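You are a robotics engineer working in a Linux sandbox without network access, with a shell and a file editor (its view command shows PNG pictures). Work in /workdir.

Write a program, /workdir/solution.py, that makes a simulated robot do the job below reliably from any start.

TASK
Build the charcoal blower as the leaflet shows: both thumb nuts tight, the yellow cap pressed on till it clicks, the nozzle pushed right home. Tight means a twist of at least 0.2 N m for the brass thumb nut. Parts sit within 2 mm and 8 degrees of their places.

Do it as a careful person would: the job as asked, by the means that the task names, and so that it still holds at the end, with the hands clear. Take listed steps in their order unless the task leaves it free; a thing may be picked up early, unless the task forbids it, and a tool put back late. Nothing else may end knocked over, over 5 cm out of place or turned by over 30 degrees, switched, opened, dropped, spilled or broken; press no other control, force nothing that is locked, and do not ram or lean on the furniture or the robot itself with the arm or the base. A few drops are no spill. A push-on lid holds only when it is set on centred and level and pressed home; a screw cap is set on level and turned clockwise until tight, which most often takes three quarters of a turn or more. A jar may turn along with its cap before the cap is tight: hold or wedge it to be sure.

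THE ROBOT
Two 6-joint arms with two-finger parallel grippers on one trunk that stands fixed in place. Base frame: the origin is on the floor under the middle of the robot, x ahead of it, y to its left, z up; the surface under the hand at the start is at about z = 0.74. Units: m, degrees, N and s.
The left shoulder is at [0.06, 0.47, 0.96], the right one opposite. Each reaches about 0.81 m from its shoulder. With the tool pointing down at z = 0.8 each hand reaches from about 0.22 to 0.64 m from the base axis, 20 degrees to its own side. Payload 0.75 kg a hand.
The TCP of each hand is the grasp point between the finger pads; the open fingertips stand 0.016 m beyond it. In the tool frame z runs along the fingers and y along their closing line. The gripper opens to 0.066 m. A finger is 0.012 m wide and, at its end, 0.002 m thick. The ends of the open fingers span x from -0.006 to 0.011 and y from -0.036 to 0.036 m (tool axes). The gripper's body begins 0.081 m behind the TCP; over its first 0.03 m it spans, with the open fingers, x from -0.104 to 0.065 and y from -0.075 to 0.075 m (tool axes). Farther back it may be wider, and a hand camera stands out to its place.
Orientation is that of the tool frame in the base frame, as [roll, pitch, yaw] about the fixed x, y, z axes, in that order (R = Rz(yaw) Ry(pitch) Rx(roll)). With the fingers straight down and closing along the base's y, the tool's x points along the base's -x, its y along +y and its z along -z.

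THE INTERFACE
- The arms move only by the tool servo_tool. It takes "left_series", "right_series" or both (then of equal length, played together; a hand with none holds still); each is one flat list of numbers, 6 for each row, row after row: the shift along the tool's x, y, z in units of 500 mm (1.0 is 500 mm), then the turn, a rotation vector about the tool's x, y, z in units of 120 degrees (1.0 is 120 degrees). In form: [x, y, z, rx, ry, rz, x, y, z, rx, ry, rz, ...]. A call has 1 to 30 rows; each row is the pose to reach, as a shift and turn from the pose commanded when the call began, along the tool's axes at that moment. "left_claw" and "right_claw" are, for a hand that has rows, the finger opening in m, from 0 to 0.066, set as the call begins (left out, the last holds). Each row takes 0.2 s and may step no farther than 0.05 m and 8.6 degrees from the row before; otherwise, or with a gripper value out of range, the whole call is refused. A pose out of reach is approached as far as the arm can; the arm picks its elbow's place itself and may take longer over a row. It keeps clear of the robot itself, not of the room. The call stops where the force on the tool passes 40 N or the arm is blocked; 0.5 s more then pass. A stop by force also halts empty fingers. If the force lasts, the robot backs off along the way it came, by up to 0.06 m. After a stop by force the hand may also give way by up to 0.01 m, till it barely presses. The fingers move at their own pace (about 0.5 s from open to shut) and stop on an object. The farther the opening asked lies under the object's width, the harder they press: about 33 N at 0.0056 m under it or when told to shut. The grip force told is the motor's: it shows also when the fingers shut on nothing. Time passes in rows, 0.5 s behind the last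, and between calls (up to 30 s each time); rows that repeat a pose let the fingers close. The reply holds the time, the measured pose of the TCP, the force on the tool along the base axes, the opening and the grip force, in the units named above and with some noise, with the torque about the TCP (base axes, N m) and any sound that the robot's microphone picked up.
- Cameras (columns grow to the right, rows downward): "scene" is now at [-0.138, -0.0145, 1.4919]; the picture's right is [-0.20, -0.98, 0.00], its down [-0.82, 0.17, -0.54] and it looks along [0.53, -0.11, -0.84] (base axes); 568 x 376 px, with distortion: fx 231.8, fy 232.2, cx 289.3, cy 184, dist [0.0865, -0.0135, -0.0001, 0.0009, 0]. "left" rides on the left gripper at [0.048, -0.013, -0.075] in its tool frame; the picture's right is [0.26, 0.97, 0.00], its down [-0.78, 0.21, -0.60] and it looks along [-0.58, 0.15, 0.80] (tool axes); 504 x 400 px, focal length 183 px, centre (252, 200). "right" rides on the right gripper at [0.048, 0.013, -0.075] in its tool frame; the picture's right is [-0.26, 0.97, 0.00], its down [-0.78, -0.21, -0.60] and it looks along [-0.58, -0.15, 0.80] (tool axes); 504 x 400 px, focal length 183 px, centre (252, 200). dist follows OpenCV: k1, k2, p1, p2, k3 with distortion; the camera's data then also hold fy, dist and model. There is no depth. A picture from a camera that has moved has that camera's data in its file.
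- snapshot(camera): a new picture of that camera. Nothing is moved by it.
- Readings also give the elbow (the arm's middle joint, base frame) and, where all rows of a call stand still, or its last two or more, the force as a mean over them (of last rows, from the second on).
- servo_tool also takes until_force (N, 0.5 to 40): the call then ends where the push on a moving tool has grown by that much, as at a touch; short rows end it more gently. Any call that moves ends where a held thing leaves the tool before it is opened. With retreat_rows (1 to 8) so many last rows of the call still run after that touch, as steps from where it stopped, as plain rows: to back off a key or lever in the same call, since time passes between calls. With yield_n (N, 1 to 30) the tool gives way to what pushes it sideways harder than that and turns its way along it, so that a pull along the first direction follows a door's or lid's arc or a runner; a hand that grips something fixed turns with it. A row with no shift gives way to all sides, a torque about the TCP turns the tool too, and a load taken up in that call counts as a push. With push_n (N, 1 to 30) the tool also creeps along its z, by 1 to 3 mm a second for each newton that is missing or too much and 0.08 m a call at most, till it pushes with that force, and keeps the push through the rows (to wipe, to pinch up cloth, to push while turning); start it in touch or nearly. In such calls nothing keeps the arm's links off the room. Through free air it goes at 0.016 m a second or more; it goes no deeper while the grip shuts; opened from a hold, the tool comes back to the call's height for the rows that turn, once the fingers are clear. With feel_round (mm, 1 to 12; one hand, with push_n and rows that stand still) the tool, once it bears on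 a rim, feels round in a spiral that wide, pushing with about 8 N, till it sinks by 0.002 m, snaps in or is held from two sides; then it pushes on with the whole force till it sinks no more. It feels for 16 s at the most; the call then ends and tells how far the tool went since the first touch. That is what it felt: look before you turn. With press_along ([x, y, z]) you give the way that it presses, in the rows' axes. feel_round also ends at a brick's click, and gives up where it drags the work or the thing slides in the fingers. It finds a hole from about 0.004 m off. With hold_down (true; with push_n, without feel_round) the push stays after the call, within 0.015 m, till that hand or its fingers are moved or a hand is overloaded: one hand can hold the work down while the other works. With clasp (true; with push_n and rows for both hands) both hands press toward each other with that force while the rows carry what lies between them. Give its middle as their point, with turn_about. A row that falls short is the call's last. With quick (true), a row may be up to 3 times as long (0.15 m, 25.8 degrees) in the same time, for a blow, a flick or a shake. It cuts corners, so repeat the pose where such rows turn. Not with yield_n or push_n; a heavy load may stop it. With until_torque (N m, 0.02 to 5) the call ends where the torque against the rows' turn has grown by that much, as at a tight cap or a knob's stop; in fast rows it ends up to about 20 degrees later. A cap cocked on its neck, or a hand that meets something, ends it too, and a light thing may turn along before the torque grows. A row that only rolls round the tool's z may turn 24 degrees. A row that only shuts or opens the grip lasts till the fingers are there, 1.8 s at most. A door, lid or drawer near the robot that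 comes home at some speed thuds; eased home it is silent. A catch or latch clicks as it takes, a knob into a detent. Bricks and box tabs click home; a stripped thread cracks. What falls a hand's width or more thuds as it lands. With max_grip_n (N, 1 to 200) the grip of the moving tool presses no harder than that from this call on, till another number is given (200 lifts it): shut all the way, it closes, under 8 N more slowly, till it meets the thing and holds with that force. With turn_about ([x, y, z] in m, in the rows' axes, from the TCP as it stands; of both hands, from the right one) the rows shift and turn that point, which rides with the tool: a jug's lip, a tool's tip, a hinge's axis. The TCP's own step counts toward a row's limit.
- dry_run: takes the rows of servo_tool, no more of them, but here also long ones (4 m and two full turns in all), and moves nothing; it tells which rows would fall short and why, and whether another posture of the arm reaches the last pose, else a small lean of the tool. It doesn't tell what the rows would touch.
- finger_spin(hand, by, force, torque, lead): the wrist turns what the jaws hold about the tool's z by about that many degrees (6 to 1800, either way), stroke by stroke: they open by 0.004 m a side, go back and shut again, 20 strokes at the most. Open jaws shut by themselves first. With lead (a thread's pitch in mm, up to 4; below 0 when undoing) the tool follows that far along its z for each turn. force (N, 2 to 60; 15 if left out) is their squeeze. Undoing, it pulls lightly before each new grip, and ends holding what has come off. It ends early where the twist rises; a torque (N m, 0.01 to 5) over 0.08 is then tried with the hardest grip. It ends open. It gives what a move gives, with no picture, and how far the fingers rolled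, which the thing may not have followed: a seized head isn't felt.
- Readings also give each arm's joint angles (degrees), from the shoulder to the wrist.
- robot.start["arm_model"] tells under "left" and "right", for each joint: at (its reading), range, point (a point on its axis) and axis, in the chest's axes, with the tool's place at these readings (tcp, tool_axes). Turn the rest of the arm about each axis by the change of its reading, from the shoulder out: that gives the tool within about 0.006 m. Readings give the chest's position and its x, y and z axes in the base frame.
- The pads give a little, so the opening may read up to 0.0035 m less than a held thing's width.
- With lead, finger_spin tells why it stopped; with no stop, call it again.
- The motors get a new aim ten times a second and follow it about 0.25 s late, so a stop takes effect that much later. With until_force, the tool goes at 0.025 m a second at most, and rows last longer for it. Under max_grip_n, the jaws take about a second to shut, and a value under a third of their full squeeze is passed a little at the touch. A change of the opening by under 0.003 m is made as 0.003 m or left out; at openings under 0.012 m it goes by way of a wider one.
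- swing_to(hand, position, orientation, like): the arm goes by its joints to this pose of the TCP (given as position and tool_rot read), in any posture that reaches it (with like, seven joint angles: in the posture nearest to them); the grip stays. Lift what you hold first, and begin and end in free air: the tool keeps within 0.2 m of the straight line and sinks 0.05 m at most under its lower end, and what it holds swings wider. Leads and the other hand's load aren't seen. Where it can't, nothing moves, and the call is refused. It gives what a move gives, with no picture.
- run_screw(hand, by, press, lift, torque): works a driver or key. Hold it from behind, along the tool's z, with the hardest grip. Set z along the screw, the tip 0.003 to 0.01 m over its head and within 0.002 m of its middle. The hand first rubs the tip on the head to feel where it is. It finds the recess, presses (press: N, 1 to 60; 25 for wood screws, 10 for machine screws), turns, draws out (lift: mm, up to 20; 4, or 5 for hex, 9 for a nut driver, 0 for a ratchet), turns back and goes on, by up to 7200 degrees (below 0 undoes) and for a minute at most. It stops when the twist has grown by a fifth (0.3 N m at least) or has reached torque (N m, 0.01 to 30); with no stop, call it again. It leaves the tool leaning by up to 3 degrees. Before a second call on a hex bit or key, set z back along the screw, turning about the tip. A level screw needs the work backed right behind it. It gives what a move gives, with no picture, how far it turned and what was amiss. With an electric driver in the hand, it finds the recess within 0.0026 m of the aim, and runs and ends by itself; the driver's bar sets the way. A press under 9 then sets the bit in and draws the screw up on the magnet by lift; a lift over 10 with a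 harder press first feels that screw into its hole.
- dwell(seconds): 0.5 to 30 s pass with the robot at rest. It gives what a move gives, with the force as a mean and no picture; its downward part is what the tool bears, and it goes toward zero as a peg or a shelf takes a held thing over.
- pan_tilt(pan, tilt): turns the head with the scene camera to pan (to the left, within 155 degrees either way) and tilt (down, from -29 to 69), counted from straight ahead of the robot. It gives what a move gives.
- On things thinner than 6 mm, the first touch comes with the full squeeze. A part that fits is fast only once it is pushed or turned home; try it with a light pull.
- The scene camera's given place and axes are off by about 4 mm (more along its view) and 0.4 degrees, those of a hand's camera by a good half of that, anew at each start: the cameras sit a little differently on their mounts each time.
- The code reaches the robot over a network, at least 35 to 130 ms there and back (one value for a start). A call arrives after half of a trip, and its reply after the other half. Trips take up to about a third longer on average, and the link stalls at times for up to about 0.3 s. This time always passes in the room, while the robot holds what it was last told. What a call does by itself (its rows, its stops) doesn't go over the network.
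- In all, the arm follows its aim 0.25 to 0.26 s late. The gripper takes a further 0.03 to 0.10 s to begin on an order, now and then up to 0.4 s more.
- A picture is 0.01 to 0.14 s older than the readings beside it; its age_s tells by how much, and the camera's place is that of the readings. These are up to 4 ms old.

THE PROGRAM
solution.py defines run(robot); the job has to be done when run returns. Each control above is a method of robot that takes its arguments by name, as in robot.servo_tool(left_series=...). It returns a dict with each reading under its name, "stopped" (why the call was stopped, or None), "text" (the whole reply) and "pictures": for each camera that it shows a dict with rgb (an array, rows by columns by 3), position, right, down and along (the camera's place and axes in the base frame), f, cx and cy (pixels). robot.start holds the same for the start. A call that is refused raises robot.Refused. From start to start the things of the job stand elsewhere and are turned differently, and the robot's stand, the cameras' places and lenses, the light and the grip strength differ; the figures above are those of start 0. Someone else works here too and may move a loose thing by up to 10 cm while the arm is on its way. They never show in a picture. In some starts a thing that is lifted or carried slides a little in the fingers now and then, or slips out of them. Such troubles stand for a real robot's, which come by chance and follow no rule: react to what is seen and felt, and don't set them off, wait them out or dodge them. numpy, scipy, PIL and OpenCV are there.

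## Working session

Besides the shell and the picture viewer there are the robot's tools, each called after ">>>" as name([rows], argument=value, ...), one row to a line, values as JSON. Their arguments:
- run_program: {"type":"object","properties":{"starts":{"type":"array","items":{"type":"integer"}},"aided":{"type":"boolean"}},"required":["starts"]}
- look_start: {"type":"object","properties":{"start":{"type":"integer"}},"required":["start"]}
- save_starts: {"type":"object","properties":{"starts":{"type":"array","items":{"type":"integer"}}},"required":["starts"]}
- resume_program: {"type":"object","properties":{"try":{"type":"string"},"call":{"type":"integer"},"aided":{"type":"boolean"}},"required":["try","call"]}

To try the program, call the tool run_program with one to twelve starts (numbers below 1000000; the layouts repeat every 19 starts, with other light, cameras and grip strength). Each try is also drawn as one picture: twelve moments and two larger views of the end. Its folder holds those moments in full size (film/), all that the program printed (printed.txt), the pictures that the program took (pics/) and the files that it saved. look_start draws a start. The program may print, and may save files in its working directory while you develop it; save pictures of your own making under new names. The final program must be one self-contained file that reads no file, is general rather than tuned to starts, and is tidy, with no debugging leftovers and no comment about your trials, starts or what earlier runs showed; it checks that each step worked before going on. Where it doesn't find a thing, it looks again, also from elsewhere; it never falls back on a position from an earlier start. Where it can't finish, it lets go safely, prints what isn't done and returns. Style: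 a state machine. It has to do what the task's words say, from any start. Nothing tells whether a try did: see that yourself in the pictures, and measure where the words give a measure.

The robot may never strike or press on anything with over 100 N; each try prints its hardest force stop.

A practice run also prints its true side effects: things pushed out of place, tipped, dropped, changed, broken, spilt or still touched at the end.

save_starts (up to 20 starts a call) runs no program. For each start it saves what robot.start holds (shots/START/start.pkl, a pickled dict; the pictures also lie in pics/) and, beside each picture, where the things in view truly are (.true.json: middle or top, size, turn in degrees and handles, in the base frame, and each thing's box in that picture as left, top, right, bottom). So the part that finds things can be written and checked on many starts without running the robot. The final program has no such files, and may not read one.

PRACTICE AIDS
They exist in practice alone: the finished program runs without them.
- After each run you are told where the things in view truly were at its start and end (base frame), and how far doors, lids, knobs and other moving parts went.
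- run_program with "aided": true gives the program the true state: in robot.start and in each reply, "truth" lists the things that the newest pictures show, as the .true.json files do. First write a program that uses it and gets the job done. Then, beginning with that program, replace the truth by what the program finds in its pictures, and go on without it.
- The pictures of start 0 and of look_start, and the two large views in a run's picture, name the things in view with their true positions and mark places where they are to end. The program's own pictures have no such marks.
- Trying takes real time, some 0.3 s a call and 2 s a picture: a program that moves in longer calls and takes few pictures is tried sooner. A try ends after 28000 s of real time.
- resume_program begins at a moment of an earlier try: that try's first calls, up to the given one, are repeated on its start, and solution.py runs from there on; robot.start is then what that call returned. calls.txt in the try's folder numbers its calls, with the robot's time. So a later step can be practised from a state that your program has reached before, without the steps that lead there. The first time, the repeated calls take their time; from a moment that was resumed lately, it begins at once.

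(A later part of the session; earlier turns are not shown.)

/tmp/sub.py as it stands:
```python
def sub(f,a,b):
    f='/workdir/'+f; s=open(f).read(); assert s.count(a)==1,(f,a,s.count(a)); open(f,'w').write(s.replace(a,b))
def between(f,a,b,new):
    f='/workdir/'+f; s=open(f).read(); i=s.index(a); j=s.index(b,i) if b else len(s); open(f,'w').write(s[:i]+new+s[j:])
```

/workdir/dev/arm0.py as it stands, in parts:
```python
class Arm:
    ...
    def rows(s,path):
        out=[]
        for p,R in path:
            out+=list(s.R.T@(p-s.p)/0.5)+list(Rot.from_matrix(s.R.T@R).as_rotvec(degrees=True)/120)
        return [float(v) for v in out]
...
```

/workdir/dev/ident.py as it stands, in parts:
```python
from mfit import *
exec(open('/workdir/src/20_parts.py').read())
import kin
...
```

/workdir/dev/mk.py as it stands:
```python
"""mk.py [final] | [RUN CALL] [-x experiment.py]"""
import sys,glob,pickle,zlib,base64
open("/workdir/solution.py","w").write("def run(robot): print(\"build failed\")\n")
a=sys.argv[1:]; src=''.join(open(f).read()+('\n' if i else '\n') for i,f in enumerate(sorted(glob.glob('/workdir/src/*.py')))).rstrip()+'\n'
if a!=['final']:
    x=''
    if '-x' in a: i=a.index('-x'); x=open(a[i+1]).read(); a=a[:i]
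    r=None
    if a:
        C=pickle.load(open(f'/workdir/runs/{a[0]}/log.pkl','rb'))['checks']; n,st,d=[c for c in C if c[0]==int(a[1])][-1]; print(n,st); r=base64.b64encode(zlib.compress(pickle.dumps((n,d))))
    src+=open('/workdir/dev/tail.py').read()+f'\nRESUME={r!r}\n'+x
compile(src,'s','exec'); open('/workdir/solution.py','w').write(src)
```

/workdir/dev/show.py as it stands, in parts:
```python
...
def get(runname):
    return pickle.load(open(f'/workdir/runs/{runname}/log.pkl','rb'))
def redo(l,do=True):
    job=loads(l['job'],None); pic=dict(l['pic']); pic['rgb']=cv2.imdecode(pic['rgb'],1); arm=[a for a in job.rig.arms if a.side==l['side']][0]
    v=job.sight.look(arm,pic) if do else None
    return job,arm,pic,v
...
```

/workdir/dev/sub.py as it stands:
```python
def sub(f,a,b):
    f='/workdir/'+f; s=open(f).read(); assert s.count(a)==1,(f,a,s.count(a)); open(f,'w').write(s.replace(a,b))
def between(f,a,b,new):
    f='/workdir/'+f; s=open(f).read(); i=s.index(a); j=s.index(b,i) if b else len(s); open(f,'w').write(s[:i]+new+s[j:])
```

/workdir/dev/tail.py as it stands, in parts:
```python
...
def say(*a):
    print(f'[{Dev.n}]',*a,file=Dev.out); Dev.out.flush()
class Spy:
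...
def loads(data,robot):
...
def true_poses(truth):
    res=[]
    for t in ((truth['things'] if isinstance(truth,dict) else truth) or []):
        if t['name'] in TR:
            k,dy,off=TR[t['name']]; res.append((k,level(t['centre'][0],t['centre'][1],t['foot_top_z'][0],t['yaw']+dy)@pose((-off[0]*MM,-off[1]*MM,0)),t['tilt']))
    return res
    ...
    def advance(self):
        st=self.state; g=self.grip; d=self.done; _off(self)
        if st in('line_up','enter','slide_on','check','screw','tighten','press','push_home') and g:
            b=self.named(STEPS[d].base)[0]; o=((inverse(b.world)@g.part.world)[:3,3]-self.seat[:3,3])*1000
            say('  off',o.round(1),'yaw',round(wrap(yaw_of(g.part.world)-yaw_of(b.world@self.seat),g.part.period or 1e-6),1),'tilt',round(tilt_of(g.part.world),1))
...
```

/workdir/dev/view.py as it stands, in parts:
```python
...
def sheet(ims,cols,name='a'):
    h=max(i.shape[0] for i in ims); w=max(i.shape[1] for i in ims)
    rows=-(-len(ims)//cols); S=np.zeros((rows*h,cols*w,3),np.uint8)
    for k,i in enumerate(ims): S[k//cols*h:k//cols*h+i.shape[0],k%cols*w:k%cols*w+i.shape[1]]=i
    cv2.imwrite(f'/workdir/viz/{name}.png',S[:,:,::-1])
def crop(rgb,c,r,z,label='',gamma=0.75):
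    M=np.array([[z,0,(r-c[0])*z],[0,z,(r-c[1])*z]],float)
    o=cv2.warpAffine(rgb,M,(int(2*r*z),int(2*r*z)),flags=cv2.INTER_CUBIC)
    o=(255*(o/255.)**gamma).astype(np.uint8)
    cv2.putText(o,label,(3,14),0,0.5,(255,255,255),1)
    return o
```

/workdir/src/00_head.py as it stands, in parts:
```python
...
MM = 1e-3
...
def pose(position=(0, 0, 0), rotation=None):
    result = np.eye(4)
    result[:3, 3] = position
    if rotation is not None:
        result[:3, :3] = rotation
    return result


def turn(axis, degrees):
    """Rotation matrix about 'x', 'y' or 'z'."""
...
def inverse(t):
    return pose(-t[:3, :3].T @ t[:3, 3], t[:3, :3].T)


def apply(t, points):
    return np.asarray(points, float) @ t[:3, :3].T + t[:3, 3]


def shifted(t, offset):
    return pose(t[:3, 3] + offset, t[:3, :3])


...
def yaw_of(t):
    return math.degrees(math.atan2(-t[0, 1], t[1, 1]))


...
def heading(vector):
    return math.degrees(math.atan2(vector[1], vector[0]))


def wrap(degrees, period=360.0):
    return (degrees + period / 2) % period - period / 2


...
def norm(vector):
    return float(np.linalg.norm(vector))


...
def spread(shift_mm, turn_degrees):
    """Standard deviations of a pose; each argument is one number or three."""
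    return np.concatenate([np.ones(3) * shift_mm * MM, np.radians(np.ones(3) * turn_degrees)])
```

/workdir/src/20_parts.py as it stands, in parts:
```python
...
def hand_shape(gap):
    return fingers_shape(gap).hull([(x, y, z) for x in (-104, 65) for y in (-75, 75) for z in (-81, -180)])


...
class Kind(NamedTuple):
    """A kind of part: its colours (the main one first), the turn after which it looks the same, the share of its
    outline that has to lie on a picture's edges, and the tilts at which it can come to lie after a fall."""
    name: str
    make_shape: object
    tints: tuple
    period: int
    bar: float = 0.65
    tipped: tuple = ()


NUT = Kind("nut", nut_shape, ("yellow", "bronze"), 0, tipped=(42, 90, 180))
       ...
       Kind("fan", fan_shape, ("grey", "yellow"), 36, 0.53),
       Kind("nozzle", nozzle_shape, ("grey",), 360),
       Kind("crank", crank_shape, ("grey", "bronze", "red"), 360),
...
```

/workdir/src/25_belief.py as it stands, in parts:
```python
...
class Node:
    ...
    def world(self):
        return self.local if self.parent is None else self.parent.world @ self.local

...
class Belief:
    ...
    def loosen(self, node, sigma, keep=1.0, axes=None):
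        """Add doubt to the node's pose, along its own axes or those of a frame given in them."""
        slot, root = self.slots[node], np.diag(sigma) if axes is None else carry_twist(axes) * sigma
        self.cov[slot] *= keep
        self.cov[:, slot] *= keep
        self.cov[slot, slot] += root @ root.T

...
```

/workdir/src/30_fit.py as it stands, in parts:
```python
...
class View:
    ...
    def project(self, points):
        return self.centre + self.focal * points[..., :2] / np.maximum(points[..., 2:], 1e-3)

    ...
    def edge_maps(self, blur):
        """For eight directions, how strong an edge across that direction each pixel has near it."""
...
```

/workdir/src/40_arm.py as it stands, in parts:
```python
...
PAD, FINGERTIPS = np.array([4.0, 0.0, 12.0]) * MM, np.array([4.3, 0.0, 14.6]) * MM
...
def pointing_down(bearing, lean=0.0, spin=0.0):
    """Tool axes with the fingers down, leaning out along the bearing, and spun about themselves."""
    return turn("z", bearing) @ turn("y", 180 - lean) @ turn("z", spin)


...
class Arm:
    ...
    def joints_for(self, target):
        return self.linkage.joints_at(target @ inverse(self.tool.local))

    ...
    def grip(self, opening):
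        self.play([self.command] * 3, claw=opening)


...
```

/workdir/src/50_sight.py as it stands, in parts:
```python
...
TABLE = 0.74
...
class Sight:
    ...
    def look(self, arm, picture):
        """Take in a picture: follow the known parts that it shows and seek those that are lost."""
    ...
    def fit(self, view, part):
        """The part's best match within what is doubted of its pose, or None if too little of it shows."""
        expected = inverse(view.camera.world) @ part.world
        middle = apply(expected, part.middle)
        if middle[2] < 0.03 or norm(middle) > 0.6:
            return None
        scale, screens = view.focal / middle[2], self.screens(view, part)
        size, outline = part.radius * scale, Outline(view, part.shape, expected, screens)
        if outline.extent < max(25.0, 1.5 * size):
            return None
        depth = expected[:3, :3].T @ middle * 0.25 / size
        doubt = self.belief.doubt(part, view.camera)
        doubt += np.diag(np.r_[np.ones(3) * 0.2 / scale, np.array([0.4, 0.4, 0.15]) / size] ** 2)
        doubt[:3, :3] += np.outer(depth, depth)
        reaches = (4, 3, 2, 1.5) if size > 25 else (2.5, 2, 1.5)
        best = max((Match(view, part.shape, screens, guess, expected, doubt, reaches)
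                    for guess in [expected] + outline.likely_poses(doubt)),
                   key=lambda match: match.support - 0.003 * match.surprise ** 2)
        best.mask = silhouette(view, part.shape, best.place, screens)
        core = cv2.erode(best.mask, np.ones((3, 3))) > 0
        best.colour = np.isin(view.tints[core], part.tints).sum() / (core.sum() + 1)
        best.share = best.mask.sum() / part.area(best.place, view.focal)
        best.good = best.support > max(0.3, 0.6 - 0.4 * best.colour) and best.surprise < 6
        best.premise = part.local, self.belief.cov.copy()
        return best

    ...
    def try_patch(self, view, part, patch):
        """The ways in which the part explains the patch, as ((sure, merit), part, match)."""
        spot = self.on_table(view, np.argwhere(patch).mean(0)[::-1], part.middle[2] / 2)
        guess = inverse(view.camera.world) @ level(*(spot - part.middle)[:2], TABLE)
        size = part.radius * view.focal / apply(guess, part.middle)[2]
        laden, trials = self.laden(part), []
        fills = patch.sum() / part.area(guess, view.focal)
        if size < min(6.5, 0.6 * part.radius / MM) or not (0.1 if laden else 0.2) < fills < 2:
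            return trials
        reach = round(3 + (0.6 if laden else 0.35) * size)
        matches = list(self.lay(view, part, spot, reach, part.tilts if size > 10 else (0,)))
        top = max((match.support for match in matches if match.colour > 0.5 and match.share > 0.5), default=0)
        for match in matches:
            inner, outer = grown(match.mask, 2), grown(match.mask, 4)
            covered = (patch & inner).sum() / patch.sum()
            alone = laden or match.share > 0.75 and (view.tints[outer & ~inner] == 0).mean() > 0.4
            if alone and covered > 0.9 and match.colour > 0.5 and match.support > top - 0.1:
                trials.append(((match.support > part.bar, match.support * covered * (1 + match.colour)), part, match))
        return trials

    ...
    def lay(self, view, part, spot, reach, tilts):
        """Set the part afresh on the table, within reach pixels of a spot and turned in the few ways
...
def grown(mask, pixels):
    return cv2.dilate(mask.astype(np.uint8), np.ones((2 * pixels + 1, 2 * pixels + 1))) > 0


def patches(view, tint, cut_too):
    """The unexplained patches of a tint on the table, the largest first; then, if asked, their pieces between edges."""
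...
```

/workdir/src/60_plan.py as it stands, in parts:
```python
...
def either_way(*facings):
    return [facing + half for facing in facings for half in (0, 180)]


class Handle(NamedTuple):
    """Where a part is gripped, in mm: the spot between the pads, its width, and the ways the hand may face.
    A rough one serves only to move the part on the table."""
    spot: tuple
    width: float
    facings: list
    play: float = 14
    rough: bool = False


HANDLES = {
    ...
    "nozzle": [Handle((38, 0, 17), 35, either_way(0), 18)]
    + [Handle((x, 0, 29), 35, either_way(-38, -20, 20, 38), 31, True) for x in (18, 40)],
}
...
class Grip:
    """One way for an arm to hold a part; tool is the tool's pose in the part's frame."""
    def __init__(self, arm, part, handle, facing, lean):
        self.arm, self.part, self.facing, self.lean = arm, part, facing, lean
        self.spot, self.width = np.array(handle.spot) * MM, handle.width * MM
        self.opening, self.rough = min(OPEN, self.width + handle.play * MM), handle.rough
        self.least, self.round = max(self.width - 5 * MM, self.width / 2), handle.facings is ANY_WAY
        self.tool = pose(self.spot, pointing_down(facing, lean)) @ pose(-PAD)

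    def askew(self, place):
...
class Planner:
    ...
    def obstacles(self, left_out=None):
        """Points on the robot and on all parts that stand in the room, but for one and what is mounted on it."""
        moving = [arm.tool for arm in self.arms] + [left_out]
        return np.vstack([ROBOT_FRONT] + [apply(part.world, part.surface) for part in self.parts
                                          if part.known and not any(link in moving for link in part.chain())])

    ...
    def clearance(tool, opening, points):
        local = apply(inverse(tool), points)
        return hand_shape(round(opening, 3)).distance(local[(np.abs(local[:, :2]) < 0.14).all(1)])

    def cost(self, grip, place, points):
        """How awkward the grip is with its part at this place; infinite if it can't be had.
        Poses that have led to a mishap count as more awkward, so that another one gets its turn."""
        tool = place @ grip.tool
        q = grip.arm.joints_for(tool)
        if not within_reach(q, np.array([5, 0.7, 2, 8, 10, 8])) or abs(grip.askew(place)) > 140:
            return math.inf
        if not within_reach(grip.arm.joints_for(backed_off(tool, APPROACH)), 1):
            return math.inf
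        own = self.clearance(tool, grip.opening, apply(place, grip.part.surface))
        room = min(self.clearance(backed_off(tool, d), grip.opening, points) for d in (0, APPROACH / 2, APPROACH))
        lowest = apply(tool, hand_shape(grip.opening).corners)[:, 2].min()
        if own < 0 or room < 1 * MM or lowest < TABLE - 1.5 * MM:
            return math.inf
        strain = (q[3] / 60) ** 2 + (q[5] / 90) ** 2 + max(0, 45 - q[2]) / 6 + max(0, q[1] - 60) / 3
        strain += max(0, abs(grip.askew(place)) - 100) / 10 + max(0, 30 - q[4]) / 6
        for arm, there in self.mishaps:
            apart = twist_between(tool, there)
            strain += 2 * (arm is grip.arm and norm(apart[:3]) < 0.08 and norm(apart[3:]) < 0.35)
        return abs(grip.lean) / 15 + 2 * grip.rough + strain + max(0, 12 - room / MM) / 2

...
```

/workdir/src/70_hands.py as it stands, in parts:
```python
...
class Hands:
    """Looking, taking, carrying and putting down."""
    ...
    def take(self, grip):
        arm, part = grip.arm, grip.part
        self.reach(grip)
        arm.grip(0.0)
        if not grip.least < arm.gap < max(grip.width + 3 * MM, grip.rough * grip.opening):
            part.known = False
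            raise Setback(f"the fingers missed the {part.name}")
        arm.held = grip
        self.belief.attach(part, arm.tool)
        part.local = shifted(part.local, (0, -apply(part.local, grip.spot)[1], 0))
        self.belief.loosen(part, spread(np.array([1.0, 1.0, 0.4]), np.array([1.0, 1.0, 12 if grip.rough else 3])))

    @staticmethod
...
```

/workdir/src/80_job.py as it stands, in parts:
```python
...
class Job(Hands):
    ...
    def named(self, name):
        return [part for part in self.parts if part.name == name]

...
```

View /workdir/viz/a.png

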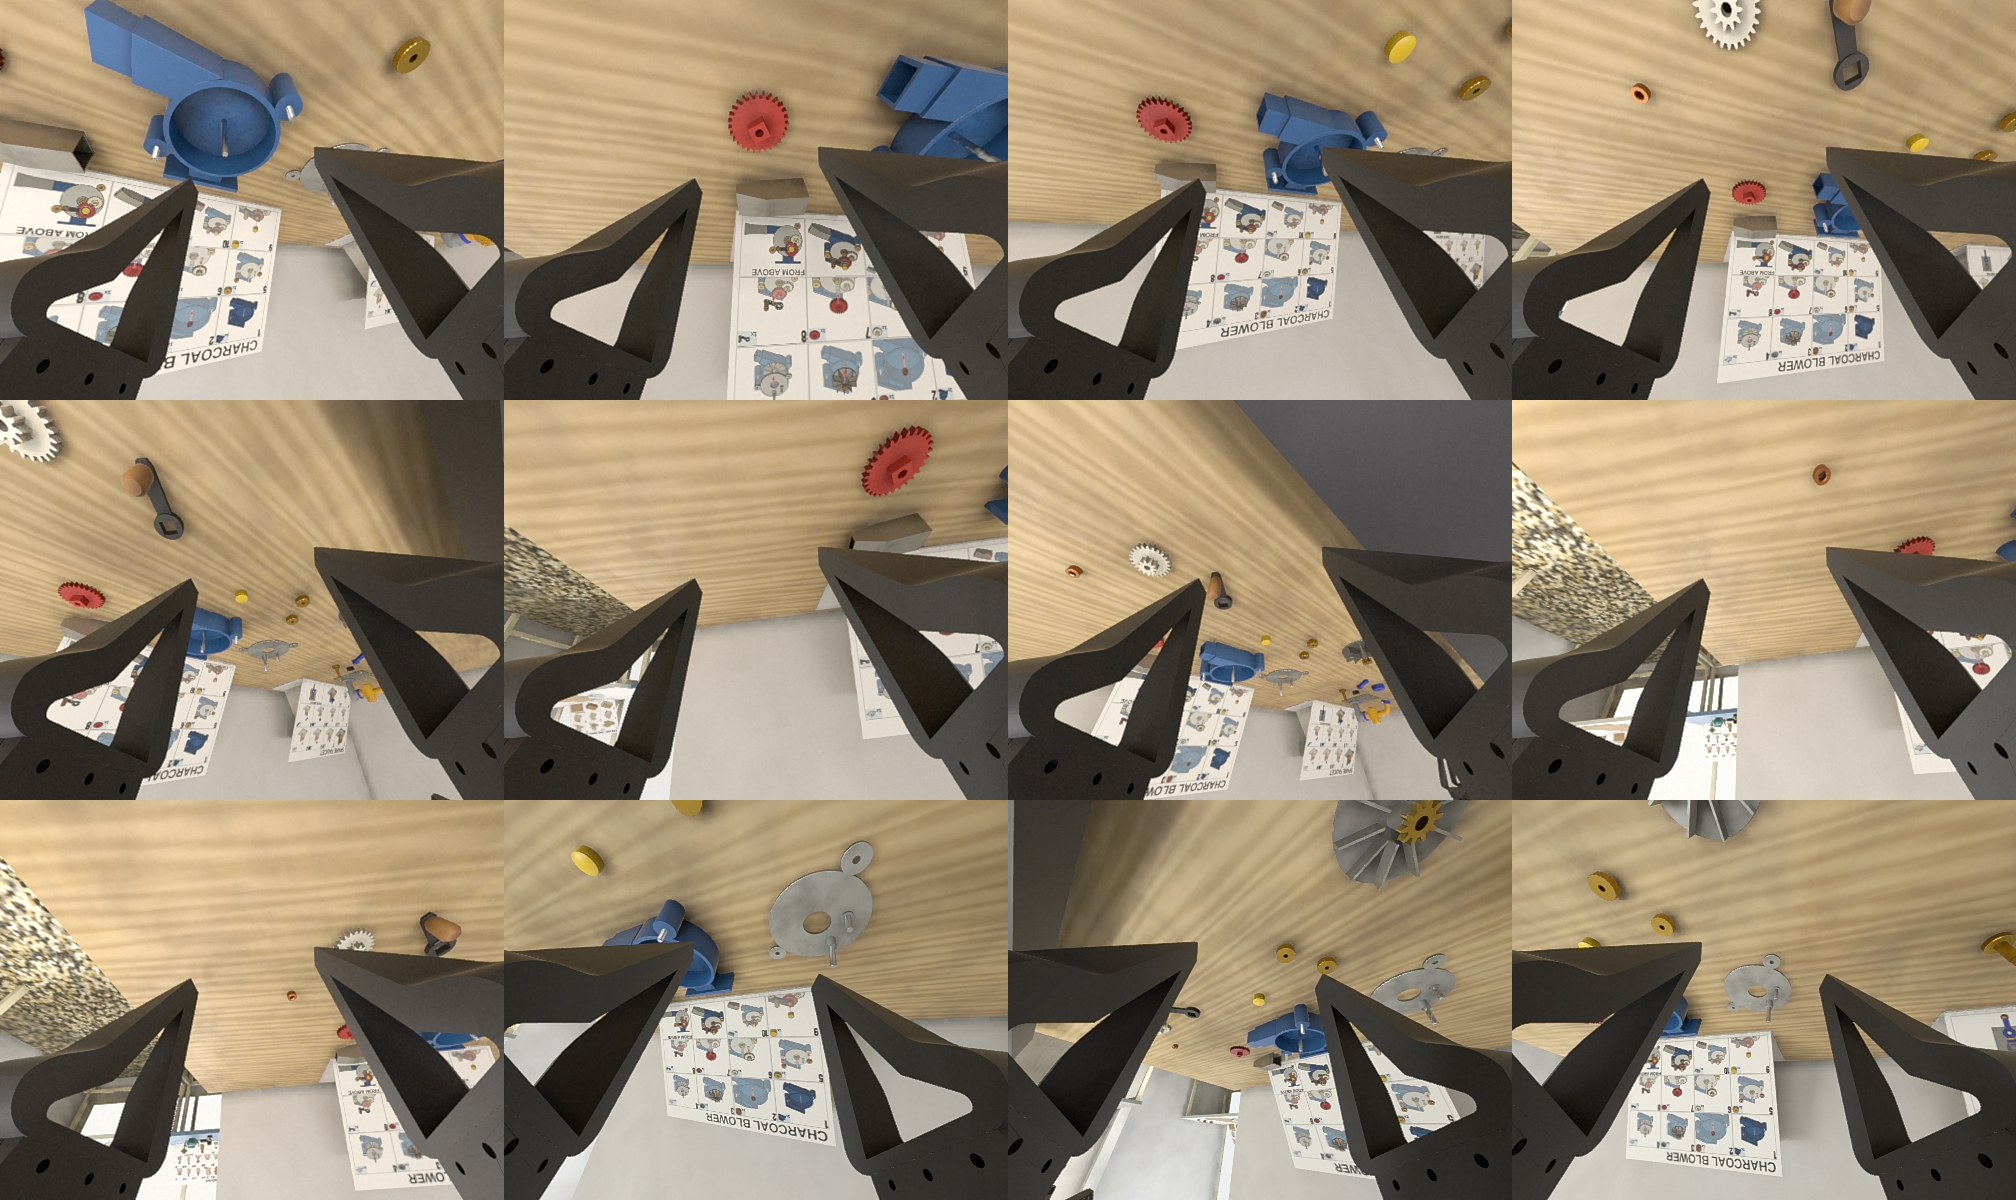

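```bash
cd /workdir/dev && cat > t_noz.py <<'E'
"""t_noz.py RUN part looks.. : why a part isn't discovered"""
from show import *
L=get(sys.argv[1])['looks']; name=sys.argv[2].replace('_',' '); ims=[]
for i in map(int,sys.argv[3:]):
    l=L[i]; job,arm,pic,_=redo(l,False); S=job.sight; S.discover=lambda v:None; S.rummage=lambda v,p:None
    part=job.named(name)[0]; part.known=False; view=S.look(arm,pic)
    T=[T for k,T,_ in true_poses(l['truth']) if k==name]
    if not T: continue
    T=T[0]; c=apply(T,part.middle); seen=apply(inverse(view.camera.world),c); px=view.project(seen)
    if not((px>0).all() and (px<view.size).all()): continue
    ms=list(S.lay(view,part,c,10,(0,)))
    if not ms: continue
    m=max(ms,key=lambda m:m.support); inner,outer=grown(m.mask,2),grown(m.mask,4)
    print(i,f'dist {norm(seen):.2f} sup {m.support:.2f} col {m.colour:.2f} share {m.share:.2f} wood {(view.tints[outer&~inner]==0).mean():.2f} dyaw {wrap(yaw_of(view.camera.world@m.place)-yaw_of(T)):.0f} others',[round(x.support,2) for x in ms],'table',round(view.table[m.mask>0].mean(),2),
      [(int(p.sum()),round((p&inner).sum()/p.sum(),2),round(p.sum()/m.mask.sum(),2)) for p in patches(view,part.tints[0],True) if (p&inner).sum()>10])
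    pal=np.array([(200,170,110),(150,150,150),(0,0,255),(255,0,0),(255,255,0),(200,100,0)],np.uint8)
    t=pal[view.tints]; t[np.max(view.edge_maps(0),0)>=0.5]=(0,0,0); t[~view.table]//=2
    ims+=[np.ascontiguousarray(crop(view.rgb,px,60,2.5,str(i))),np.ascontiguousarray(crop(t,px,60,2.5,str(i)))]
sheet(ims,6)
E
python3 t_noz.py 051_start190 nozzle 1 2 3 4 5 7 $(seq 150 176)
```

```text
1 dist 0.41 sup 0.63 col 0.57 share 0.90 wood 0.59 dyaw 0 others [0.63, 0.49, 0.39] table 0.92 [(335, np.float64(1.0), np.float64(0.37))]
2 dist 0.32 sup 0.67 col 0.47 share 0.75 wood 0.60 dyaw -0 others [0.67, 0.42, 0.62] table 1.0 [(184, np.float64(1.0), np.float64(0.05)), (1309, np.float64(1.0), np.float64(0.33)), (67, np.float64(1.0), np.float64(0.02)), (22, np.float64(1.0), np.float64(0.01))]
3 dist 0.24 sup 0.72 col 0.51 share 1.00 wood 0.65 dyaw 1 others [0.72, 0.43, 0.32] table 1.0 [(1047, np.float64(1.0), np.float64(0.42))]
4 dist 0.32 sup 0.69 col 0.28 share 0.75 wood 0.74 dyaw 0 others [0.69, 0.35, 0.4] table 0.91 [(181, np.float64(1.0), np.float64(0.14))]
5 dist 0.39 sup 0.71 col 0.41 share 0.98 wood 0.59 dyaw 1 others [0.71, 0.46, 0.44] table 1.0 [(116, np.float64(1.0), np.float64(0.13)), (102, np.float64(1.0), np.float64(0.11))]
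7 dist 0.32 sup 0.71 col 0.32 share 0.74 wood 0.69 dyaw 1 others [0.7, 0.71, 0.34] table 0.88 []
153 dist 0.30 sup 0.71 col 0.37 share 0.87 wood 0.54 dyaw -0 others [0.71, 0.38, 0.38] table 0.9 [(420, np.float64(1.0), np.float64(0.23))]
162 dist 0.23 sup 0.67 col 0.44 share 1.00 wood 0.79 dyaw -1 others [0.67, 0.33, 0.49] table 1.0 [(350, np.float64(1.0), np.float64(0.07)), (1424, np.float64(1.0), np.float64(0.28)), (256, np.float64(1.0), np.float64(0.05))]
164 dist 0.61 sup 0.47 col 0.50 share 1.00 wood 0.61 dyaw -139 others [0.47] table 1.0 [(25, np.float64(1.0), np.float64(0.09)), (17, np.float64(1.0), np.float64(0.06))]
172 dist 0.40 sup 0.69 col 0.47 share 0.98 wood 0.59 dyaw 0 others [0.69, 0.36, 0.43] table 1.0 [(266, np.float64(1.0), np.float64(0.3))]
174 dist 0.32 sup 0.69 col 0.49 share 0.99 wood 0.67 dyaw 0 others [0.69, 0.57, 0.46] table 1.0 [(577, np.float64(1.0), np.float64(0.38))]
176 dist 0.36 sup 0.70 col 0.53 share 1.00 wood 0.67 dyaw 1 others [0.7, 0.35, 0.39] table 1.0 [(4809, np.float64(0.43), np.float64(1.36)), (1544, np.float64(1.0), np.float64(0.44))]
```

View /workdir/viz/a.png

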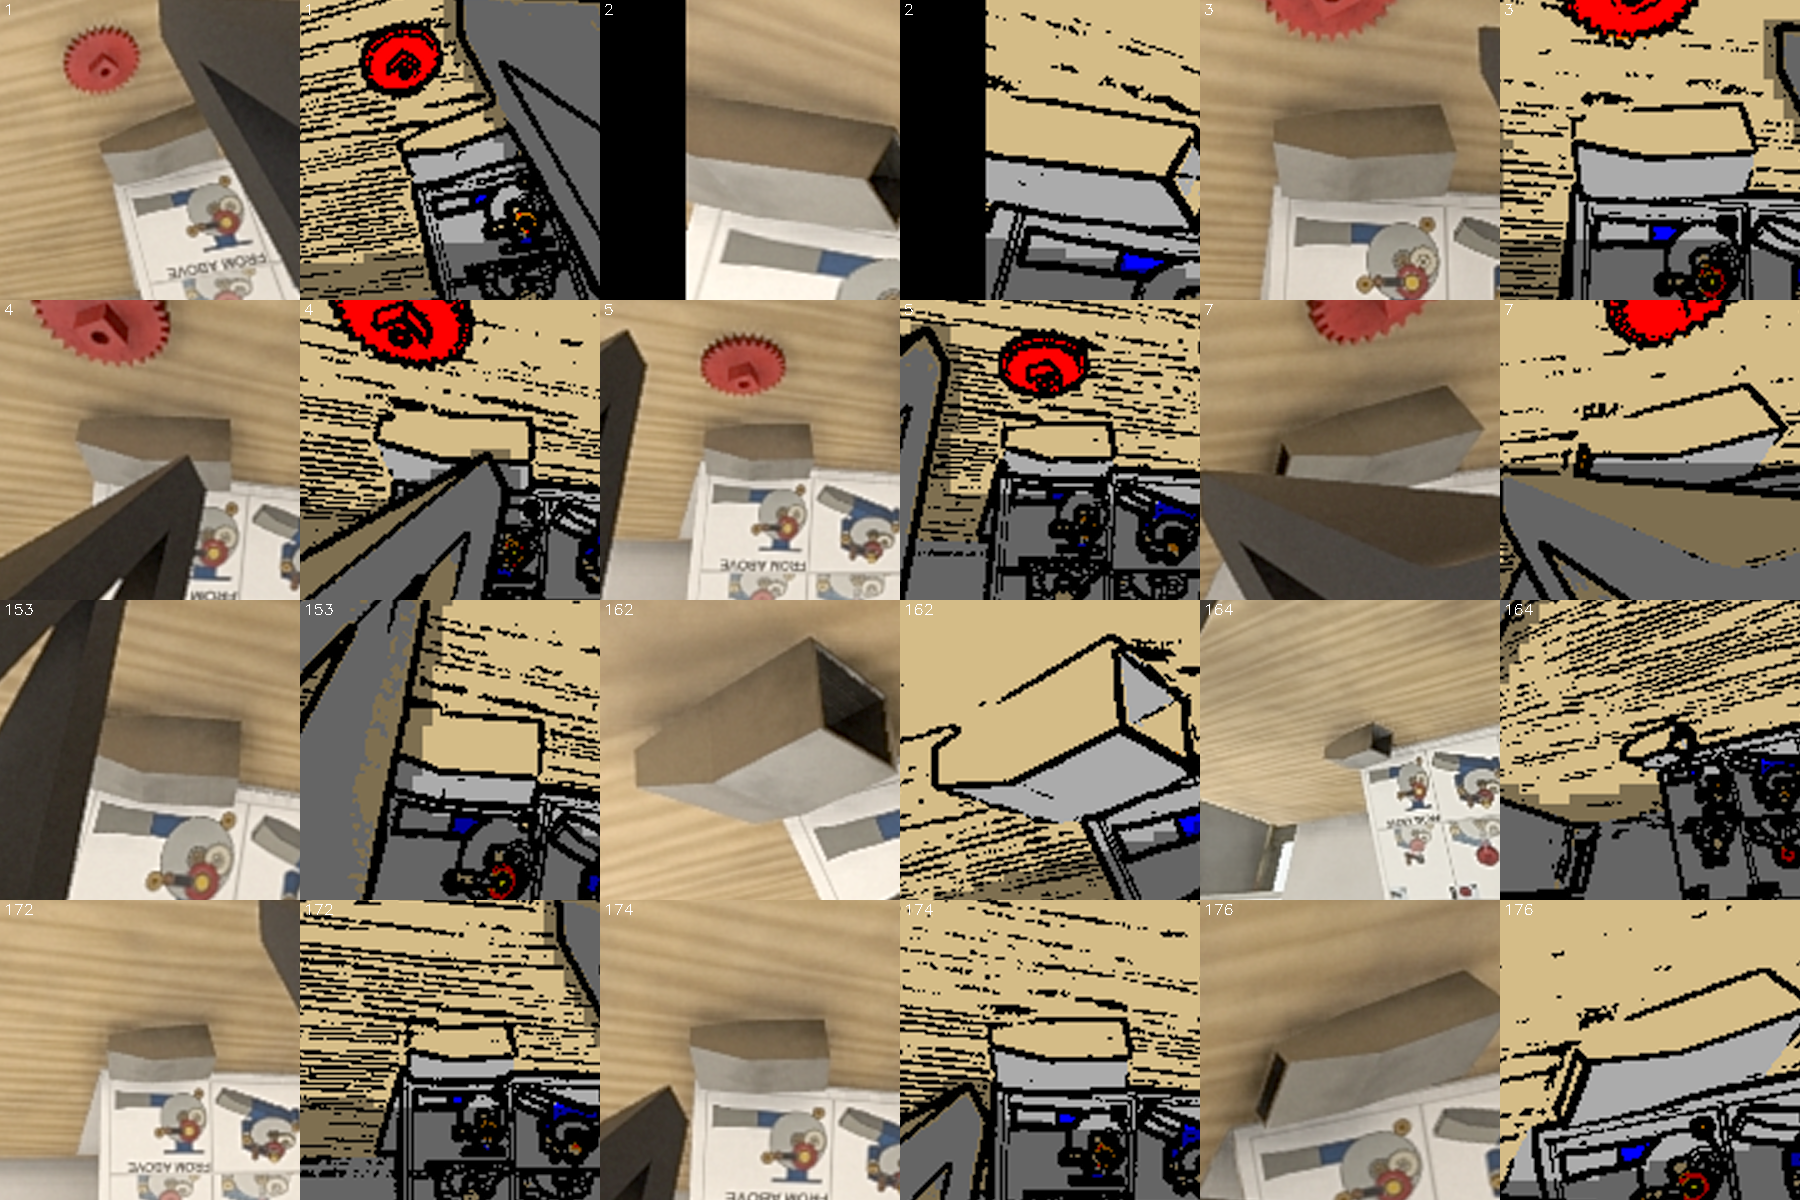

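```bash
cd /workdir && PYTHONPATH=/tmp python3 - <<'E'
from sub import *
f='src/20_parts.py'
sub(f,'''    outline that has to lie on a picture's edges, and the tilts at which it can come to lie after a fall."""''',
'''    outline that has to lie on a picture's edges, the tilts at which it can come to lie after a fall, and the
    share of it that shows its colour and doesn't mirror the table."""''')
sub(f,'''    tipped: tuple = ()
''','''    tipped: tuple = ()
    matt: float = 1.0
''')
sub(f,'''Kind("nozzle", nozzle_shape, ("grey",), 360)''','''Kind("nozzle", nozzle_shape, ("grey",), 360, matt=0.55)''')
f='src/50_sight.py'
sub(f,'''        best.colour = np.isin(view.tints[core], part.tints).sum() / (core.sum() + 1)
''','''        best.colour = min(1.0, np.isin(view.tints[core], part.tints).sum() / (core.sum() + 1) / part.kind.matt)
''')
sub(f,'''or not (0.1 if laden else 0.2) < fills < 2:''','''or not (0.1 if laden else 0.2) * part.kind.matt < fills < 2:''')
E
sed -i 's/if not hasattr(p,.kind.): p.kind/p.kind=k\n        if not hasattr(p,"kind"): p.kind/' dev/tail.py; cd dev; python3 why.py 051_190 719 nozzle 25; python3 why.py 045_152 769 nozzle 12
```

```text
[ 0.68 -0.15] -79.11185812378959 0.02937393314506151
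left [ 0.1  0.2 -0.2  1.8  0.1 -0.2] [-2.9 -1.1 -0.6]
right [ 0.7 -0.1 -0.4 -0.5 -2.3  2.8] [-3.  -0.5 -1.4]
1.7 r [40  0 29] 142 52 [ 13.  67.  47.  60.  47. -88.] 1 15.4 ask 39 own 0.0 room 1000 low 23.5 cost 9.7
1.4 r [40  0 29] 142 60 [  11.   67.   52.   76.   46. -104.] 1 14.1 ask 39 own -1.1 room 1000 low 22.6 cost inf
1.2 r [18  0 29] 142 52 [ 15.  67.  46.  59.  45. -86.] 1 15.5 ask 37 own -1.0 room 1000 low 23.5 cost inf
1.2 r [18  0 29] 142 60 [  14.   67.   51.   76.   45. -103.] 1 14.3 ask 37 own -2.4 room 1000 low 22.6 cost inf
0.2 r [40  0 29] 142 45 [ 14.  68.  40.  46.  51. -75.] 1 15.1 ask 39 own 0.4 room 1000 low 23.6 cost 9.8
-0.3 r [40  0 29] 142 68 [  10.   69.   54.   90.   49. -117.] 1 11.2 ask 39 own -1.9 room 1000 low 7.2 cost inf
-0.4 r [18  0 29] 142 68 [  13.   69.   54.   91.   47. -117.] 1 11.5 ask 37 own -4.3 room 1000 low 7.2 cost inf
-0.5 r [18  0 29] 142 45 [ 16.  69.  39.  44.  50. -72.] 1 15.0 ask 37 own -0.3 room 1000 low 23.7 cost inf
-4.1 r [40  0 29] 142 38 [ 15.  73.  28.  33.  59. -62.] 1 12.9 ask 39 own 1.6 room 1000 low 23.9 cost inf
-6.6 r [18  0 29] 142 38 [ 17.  74.  24.  32.  59. -59.] 2 12.5 ask 37 own 0.9 room 1000 low 23.9 cost inf
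-9.0 r [38  0 17] 0 0 [ 23.  73.  22.   0.  88. 100.] 2 -2.0 ask -103 own 8.8 room 1000 low 14.4 cost inf
-9.0 r [38  0 17] 0 12 [ 26.  73.  22. -11.  91. 104.] 2 -2.0 ask -103 own 8.5 room 1000 low 13.4 cost inf
-9.0 r [38  0 17] 0 22 [ 29.  74.  22. -20.  94. 107.] 2 -2.0 ask -103 own 8.1 room 1000 low 12.7 cost inf
-9.0 r [38  0 17] 0 30 [ 31.  75.  22. -28.  97. 109.] 2 -2.0 ask -103 own 8.1 room 1000 low 12.3 cost inf
-9.0 r [38  0 17] 0 38 [ 33.  76.  22. -35. 100. 110.] 2 -2.9 ask -103 own 8.0 room 1000 low 11.9 cost inf
-9.0 r [38  0 17] 0 45 [ 34.  77.  22. -41. 102. 111.] 2 -4.6 ask -103 own 8.1 room 1000 low 11.6 cost inf
-9.0 r [38  0 17] 180 0 [ 24.  73.  22.   1.  88. -79.] 2 -2.0 ask 77 own 9.4 room 1000 low 14.4 cost inf
-9.0 r [38  0 17] 180 12 [ 20.  73.  22.  12.  86. -84.] 2 -2.0 ask 77 own 9.4 room 1000 low 13.4 cost inf
-9.0 r [38  0 17] 180 22 [ 17.  74.  22.  23.  85. -88.] 2 -2.0 ask 77 own 9.3 room 1000 low 12.7 cost inf
-9.0 r [38  0 17] 180 30 [ 15.  75.  22.  31.  84. -92.] 2 -2.0 ask 77 own 9.5 room 1000 low 12.2 cost inf
-9.0 r [38  0 17] 180 38 [ 13.  76.  22.  39.  85. -96.] 2 -2.7 ask 77 own 9.5 room 1000 low 11.9 cost inf
-9.0 r [18  0 29] 142 0 [ 25.  72.  22.   1.  89. -40.] 2 -2.0 ask 37 own 4.8 room 1000 low 26.4 cost inf
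-9.0 r [18  0 29] 142 12 [ 23.  72.  22.   8.  79. -43.] 2 -2.0 ask 37 own 3.4 room 1000 low 25.4 cost inf
-9.0 r [18  0 29] 142 22 [ 21.  73.  22.  16.  72. -48.] 2 -2.0 ask 37 own 3.0 room 1000 low 24.7 cost inf
-9.0 r [18  0 29] 142 30 [ 19.  74.  22.  23.  66. -52.] 2 5.2 ask 37 own 2.0 room 1000 low 24.3 cost inf
(<lib.Grip object at 0x7fe3565a85d0>, array([[-0.94, -0.33,  0.  ,  0.55],
       [ 0.33, -0.94,  0.  , -0.29],
       [ 0.  ,  0.  ,  1.  ,  0.74],
       [ 0.  ,  0.  ,  0.  ,  1.  ]]))
[ 0.69 -0.15] -79.46436549283904 0.015355565488617598
left [ 0.2  0.2 -0.1  1.7  0.1 -0.2] [-0.4 -0.3 -0.3]
right [ 0.8 -0.2 -0.4 -0.5 -2.3  2.7] [ 0.1  0.4 -1.6]
1.5 r [40  0 29] 142 52 [ 13.  67.  47.  59.  46. -88.] 1 15.4 ask 39 own 0.0 room 1000 low 23.5 cost 9.7
1.3 r [40  0 29] 142 60 [  11.   67.   52.   75.   46. -104.] 1 14.1 ask 39 own -1.1 room 1000 low 22.6 cost inf
1.1 r [18  0 29] 142 52 [ 15.  67.  46.  59.  45. -86.] 1 15.4 ask 37 own -1.0 room 1000 low 23.5 cost inf
1.1 r [18  0 29] 142 60 [  14.   67.   51.   76.   44. -102.] 1 14.3 ask 37 own -2.4 room 1000 low 22.6 cost inf
0.1 r [40  0 29] 142 45 [ 14.  68.  40.  45.  50. -74.] 1 15.0 ask 39 own 0.4 room 1000 low 23.6 cost 9.9
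-0.4 r [40  0 29] 142 68 [  10.   69.   54.   90.   49. -117.] 1 11.2 ask 39 own -1.9 room 1000 low 7.2 cost inf
-0.5 r [18  0 29] 142 68 [  13.   69.   53.   91.   47. -117.] 1 11.5 ask 37 own -4.3 room 1000 low 7.2 cost inf
-0.7 r [18  0 29] 142 45 [ 16.  69.  38.  44.  49. -72.] 1 14.9 ask 37 own -0.3 room 1000 low 23.6 cost inf
-4.4 r [40  0 29] 142 38 [ 15.  73.  28.  33.  59. -62.] 1 12.8 ask 39 own 1.6 room 1000 low 23.9 cost inf
-7.3 r [18  0 29] 142 38 [ 17.  75.  24.  31.  59. -58.] 2 12.4 ask 37 own 0.9 room 1000 low 23.9 cost inf
-9.0 r [38  0 17] 0 0 [ 23.  73.  22.   0.  88. 100.] 2 -2.0 ask -103 own 8.8 room 1000 low 14.4 cost inf
-9.0 r [38  0 17] 0 12 [ 26.  73.  22. -11.  91. 104.] 2 -2.0 ask -103 own 8.5 room 1000 low 13.4 cost inf
(<lib.Grip object at 0x7f37bf7a83c0>, array([[-0.94, -0.33,  0.  ,  0.55],
       [ 0.33, -0.94,  0.  , -0.29],
       [ 0.  ,  0.  ,  1.  ,  0.74],
       [ 0.  ,  0.  ,  0.  ,  1.  ]]))
```

```bash
cd /workdir/dev && cat > tmp.py <<'E'
from show import *
job=loads([c for c in get('051_start190')['checks'] if c[0]<=719 and c[1]=='fetch'][-1][2],None)
c=job.named('nozzle')[0]; P=job.planner; pts=P.obstacles(c); arm=job.rig.arms[1]
for dx in (0,0.02,0.04):
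  W=shifted(c.world,(dx,0,0)); rows=[]
  for x in (18,30,42):
   for z in (17,21,25,29):
    for f in either_way(-90,-70,-50,-35,-20,20,35,50,70):
     for lean in (12,18,24,30,38,45,52):
      for fl in (0,180):
        R=pointing_down(f,lean); y=np.array([0,1.,0]); y=y-(y@R[:,2])*R[:,2]; al=math.degrees(math.acos(norm(y))); y/=norm(y)
        spin=wrap(math.degrees(math.atan2(-y@R[:,0],y@R[:,1])),180)+fl
        g=Grip(arm,c,Handle((x,0,z),35,[],31,True),f,lean); g.tool=pose(g.spot,pointing_down(f,lean,spin))@pose(-PAD)
        cost=P.cost(g,W,pts); tool=W@g.tool
        if cost<math.inf: rows.append((round(al),x,z,f,lean,round(spin),'own',round(P.clearance(tool,g.opening,apply(W,c.surface))*1000,1),'low',round((apply(tool, hand_shape(g.opening).corners)[:, 2].min()-TABLE)*1000,1),arm.joints_for(tool).round(),round(cost,1)))
  print(dx,len(rows))
  for r in sorted(rows,key=lambda r:r[0]-2*min(r[7],5))[:14]: print(*r)
E
python3 tmp.py
```

```text
0 151
27 18 29 145 52 -23 own 8.0 low 12.4 [  14.   69.   43.   58.   49. -110.] 11.3
27 30 25 145 52 -23 own 6.7 low 8.4 [  13.   69.   43.   58.   50. -111.] 11.4
27 30 29 145 52 -23 own 8.2 low 12.4 [  13.   69.   43.   58.   50. -111.] 11.1
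27 42 25 145 52 -23 own 6.7 low 8.4 [  12.   69.   43.   58.   51. -112.] 11.3
27 42 29 145 52 -23 own 8.6 low 12.4 [  12.   69.   44.   58.   51. -112.] 11.1
28 18 17 110 30 113 own 7.6 low -1.2 [ 24.  68.  37.   5.  48. 101.] 9.4
28 18 17 130 38 137 own 5.9 low -0.8 [19. 67. 43. 30. 43. 86.] 8.2
28 18 21 110 30 -67 own 7.3 low 1.0 [ 24.  69.  35.   5.  50. -78.] 9.4
28 18 21 110 30 113 own 7.3 low 2.8 [ 24.  68.  37.   5.  48. 101.] 9.3
28 18 21 130 38 -43 own 7.3 low 1.4 [ 20.  66.  42.  29.  44. -93.] 8.4
28 18 21 130 38 137 own 7.3 low 3.2 [19. 66. 43. 29. 43. 86.] 8.0
28 18 25 110 30 -67 own 9.7 low 5.0 [ 24.  68.  35.   5.  50. -78.] 9.2
28 18 25 110 30 113 own 9.7 low 6.8 [ 24.  67.  37.   5.  49. 101.] 9.1
28 18 25 130 38 -43 own 7.2 low 5.4 [ 20.  66.  43.  29.  44. -93.] 8.2
0.02 71
33 18 21 130 45 -40 own 6.4 low -0.1 [ 18.  69.  40.  39.  40. -99.] 10.5
33 18 25 130 45 -40 own 6.1 low 3.9 [ 18.  69.  40.  39.  40. -99.] 10.3
33 18 29 130 45 -40 own 6.3 low 7.9 [ 18.  68.  40.  38.  40. -98.] 10.1
33 18 29 130 45 140 own 6.3 low 2.1 [17. 68. 41. 39. 40. 80.] 9.6
33 30 21 130 45 -40 own 6.3 low -0.1 [  17.   69.   41.   40.   40. -101.] 10.2
33 30 25 130 45 -40 own 7.9 low 3.9 [  17.   68.   41.   40.   40. -101.] 10.0
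33 30 29 130 45 -40 own 9.8 low 7.9 [  17.   68.   42.   40.   41. -100.] 9.8
33 30 29 130 45 140 own 9.4 low 2.1 [16. 68. 42. 40. 40. 78.] 9.2
33 42 21 130 45 -40 own 6.3 low -0.1 [  16.   68.   42.   41.   40. -103.] 10.0
33 42 25 130 45 -40 own 7.8 low 3.9 [  16.   68.   42.   41.   41. -102.] 9.8
33 42 29 130 45 -40 own 10.1 low 7.9 [  16.   67.   42.   41.   41. -102.] 9.6
33 42 29 130 45 140 own 9.7 low 2.1 [15. 67. 43. 41. 40. 77.] 9.0
35 18 21 110 38 115 own 5.5 low -0.5 [22. 67. 41.  9. 37. 99.] 8.9
35 18 25 110 38 -65 own 6.3 low 1.3 [ 23.  67.  40.   8.  38. -79.] 8.7
0.04 22
42 18 29 110 45 -63 own 6.2 low 2.7 [ 22.  69.  40.  13.  30. -82.] 9.6
42 18 29 110 45 117 own 6.3 low 5.1 [21. 68. 41. 14. 29. 97.] 9.7
42 30 29 110 45 -63 own 6.2 low 2.7 [ 21.  68.  42.  15.  30. -85.] 9.2
42 30 29 110 45 117 own 6.9 low 5.1 [20. 67. 43. 16. 29. 94.] 9.2
42 42 29 110 45 -63 own 6.2 low 2.7 [ 20.  67.  43.  17.  29. -88.] 8.8
42 42 29 110 45 117 own 7.0 low 5.1 [19. 67. 44. 18. 28. 91.] 8.8
42 30 25 110 45 -63 own 4.1 low -1.3 [ 21.  68.  41.  15.  29. -85.] 9.4
42 30 25 110 45 117 own 4.1 low 1.1 [20. 68. 42. 16. 29. 94.] 9.5
42 42 25 110 45 -63 own 4.1 low -1.3 [ 20.  67.  43.  17.  29. -88.] 9.1
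42 42 25 110 45 117 own 4.1 low 1.1 [19. 67. 44. 18. 28. 91.] 9.0
42 18 25 110 45 -63 own 4.0 low -1.3 [ 22.  69.  40.  13.  30. -82.] 9.8
42 18 25 110 45 117 own 4.0 low 1.1 [21. 69. 41. 14. 29. 96.] 10.0
45 30 29 90 45 -90 own 5.5 low 1.4 [ 26.  69.  39. -22.  33. -62.] 9.6
45 30 29 90 45 90 own 5.5 low 1.4 [ 25.  68.  41. -22.  31. 118.] 10.3
```

```bash
cd /workdir && PYTHONPATH=/tmp python3 - <<'E'
from sub import *
f='src/60_plan.py'
sub(f,'''    A rough one serves only to move the part on the table."""''','''    A rough one serves only to move the part on the table. At a square one the hand may lean across the part's
    flat sides, with its closing line kept as square to them as it goes."""''')
sub(f,'''    rough: bool = False
''','''    rough: bool = False
    square: bool = False
''')
sub(f,'''    + [Handle((x, 0, 29), 35, either_way(-38, -20, 20, 38), 31, True) for x in (18, 40)],''',
'''    + [Handle((x, 0, 17), 35, either_way(-70, -50, -35, 35, 50, 70, 90), 27, True, True) for x in (20, 40)],''')
sub(f,'''        self.tool = pose(self.spot, pointing_down(facing, lean)) @ pose(-PAD)
''','''        axes, self.skew = pointing_down(facing, lean), 0.0
        if handle.square:
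            axes = axes @ turn("z", wrap(heading((axes[1, 1], -axes[1, 0])), 180))
            self.skew = abs(math.degrees(math.asin(axes[1, 2])))
            lowest = ((hand_shape(self.opening).corners - PAD) @ axes[2]).min()
            self.spot[2] = max(self.spot[2], 2.5 * MM - lowest)
        self.tool = pose(self.spot, axes) @ pose(-PAD)
''')
sub(f,'''        return abs(grip.lean) / 15 + 2 * grip.rough + strain''','''        return abs(grip.lean) / 15 + grip.skew / 5 + 2 * grip.rough + strain''')
sub('src/70_hands.py','''        self.belief.loosen(part, spread(np.array([1.0, 1.0, 0.4]), np.array([1.0, 1.0, 12 if grip.rough else 3])))
''','''        tilting = 1 + grip.skew / 2
        self.belief.loosen(part, spread(np.array([1, 1, 0.4]), np.array([tilting, tilting, 12 if grip.rough else 3])))
''')
E
cat /tmp/x.py; cat > /tmp/x.py <<'E'
def experiment(job):
    noz=job.named('nozzle')[0]
    def tr(tag):
        r=job.rig.robot.snapshot(camera='right'); t=[t for t in (r['truth']['things'] if isinstance(r['truth'],dict) else r['truth']) if 'nozzle' in t['name']]
        say(tag,[(x['centre'],x['yaw'],x['tilt']) for x in t])
    _lift=Hands.lift
    def lift(arm):
        job.look(arm); tr('gripped'); _lift(arm); job.look(arm); tr('lifted')
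    job.lift=lift
    say('plan'); job.advance(); tr('end'); job.state=None
E
python3 dev/mk.py 051_start190 719 -x /tmp/x.py; cd dev; python3 why.py 051_190 719 nozzle 8
```

```text
def experiment(job):
    d=job.done; _a=Job.advance
    def advance(self):
        _a(self)
        if self.done>d or Dev.n>STOP: self.state=None
    Job.advance=advance; globals()['STOP']=Dev.n+200
719 fetch
[ 0.68 -0.15] -79.11185812378959 0.02937393314506151
left [ 0.1  0.2 -0.2  1.8  0.1 -0.2] [-2.9 -1.1 -0.6]
right [ 0.7 -0.1 -0.4 -0.5 -2.3  2.8] [-3.  -0.5 -1.4]
9.4 r [20  0 17] 90 68 [  31.   59.   73. -133.   29.   51.] 1 10.6 ask -15 own 8.1 room 243 low 2.5 cost 25.6
8.2 r [40  0 17] 130 60 [  14.   60.   65.   90.   33. -142.] 1 15.4 ask 27 own 8.4 room 1000 low 2.4 cost 19.1
8.1 r [40  0 17] 110 38 [ 22.  60.  54.  11.  31. -84.] 1 18.9 ask 7 own 6.6 room 1000 low 2.5 cost 12.6
7.8 r [20  0 17] 130 60 [  17.   61.   64.   90.   31. -141.] 1 15.2 ask 25 own 2.8 room 1000 low 2.4 cost 19.3
7.3 r [40  0 17] 90 38 [ 26.  61.  52. -19.  34. -63.] 1 21.9 ask -13 own 6.9 room 1000 low 2.5 cost 13.1
7.2 r [20  0 17] 90 45 [ 29.  60.  58. -35.  25. -46.] 4 13.7 ask -15 own 5.3 room 1000 low 2.5 cost 15.4
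7.1 r [40  0 17] 130 68 [  13.   60.   68.  107.   38. -152.] 1 7.1 ask 27 own 1.6 room 1000 low 2.4 cost 21.7
7.1 r [40  0 17] 130 52 [  15.   61.   60.   67.   32. -125.] 1 21.1 ask 27 own 4.8 room 1000 low 2.5 cost 16.5
(<lib.Grip object at 0x7f09f28e90d0>, array([[-0.6 ,  0.8 ,  0.  ,  0.53],
       [-0.8 , -0.6 ,  0.  , -0.25],
       [ 0.  ,  0.  ,  1.  ,  0.74],
       [ 0.  ,  0.  ,  0.  ,  1.  ]]))
```

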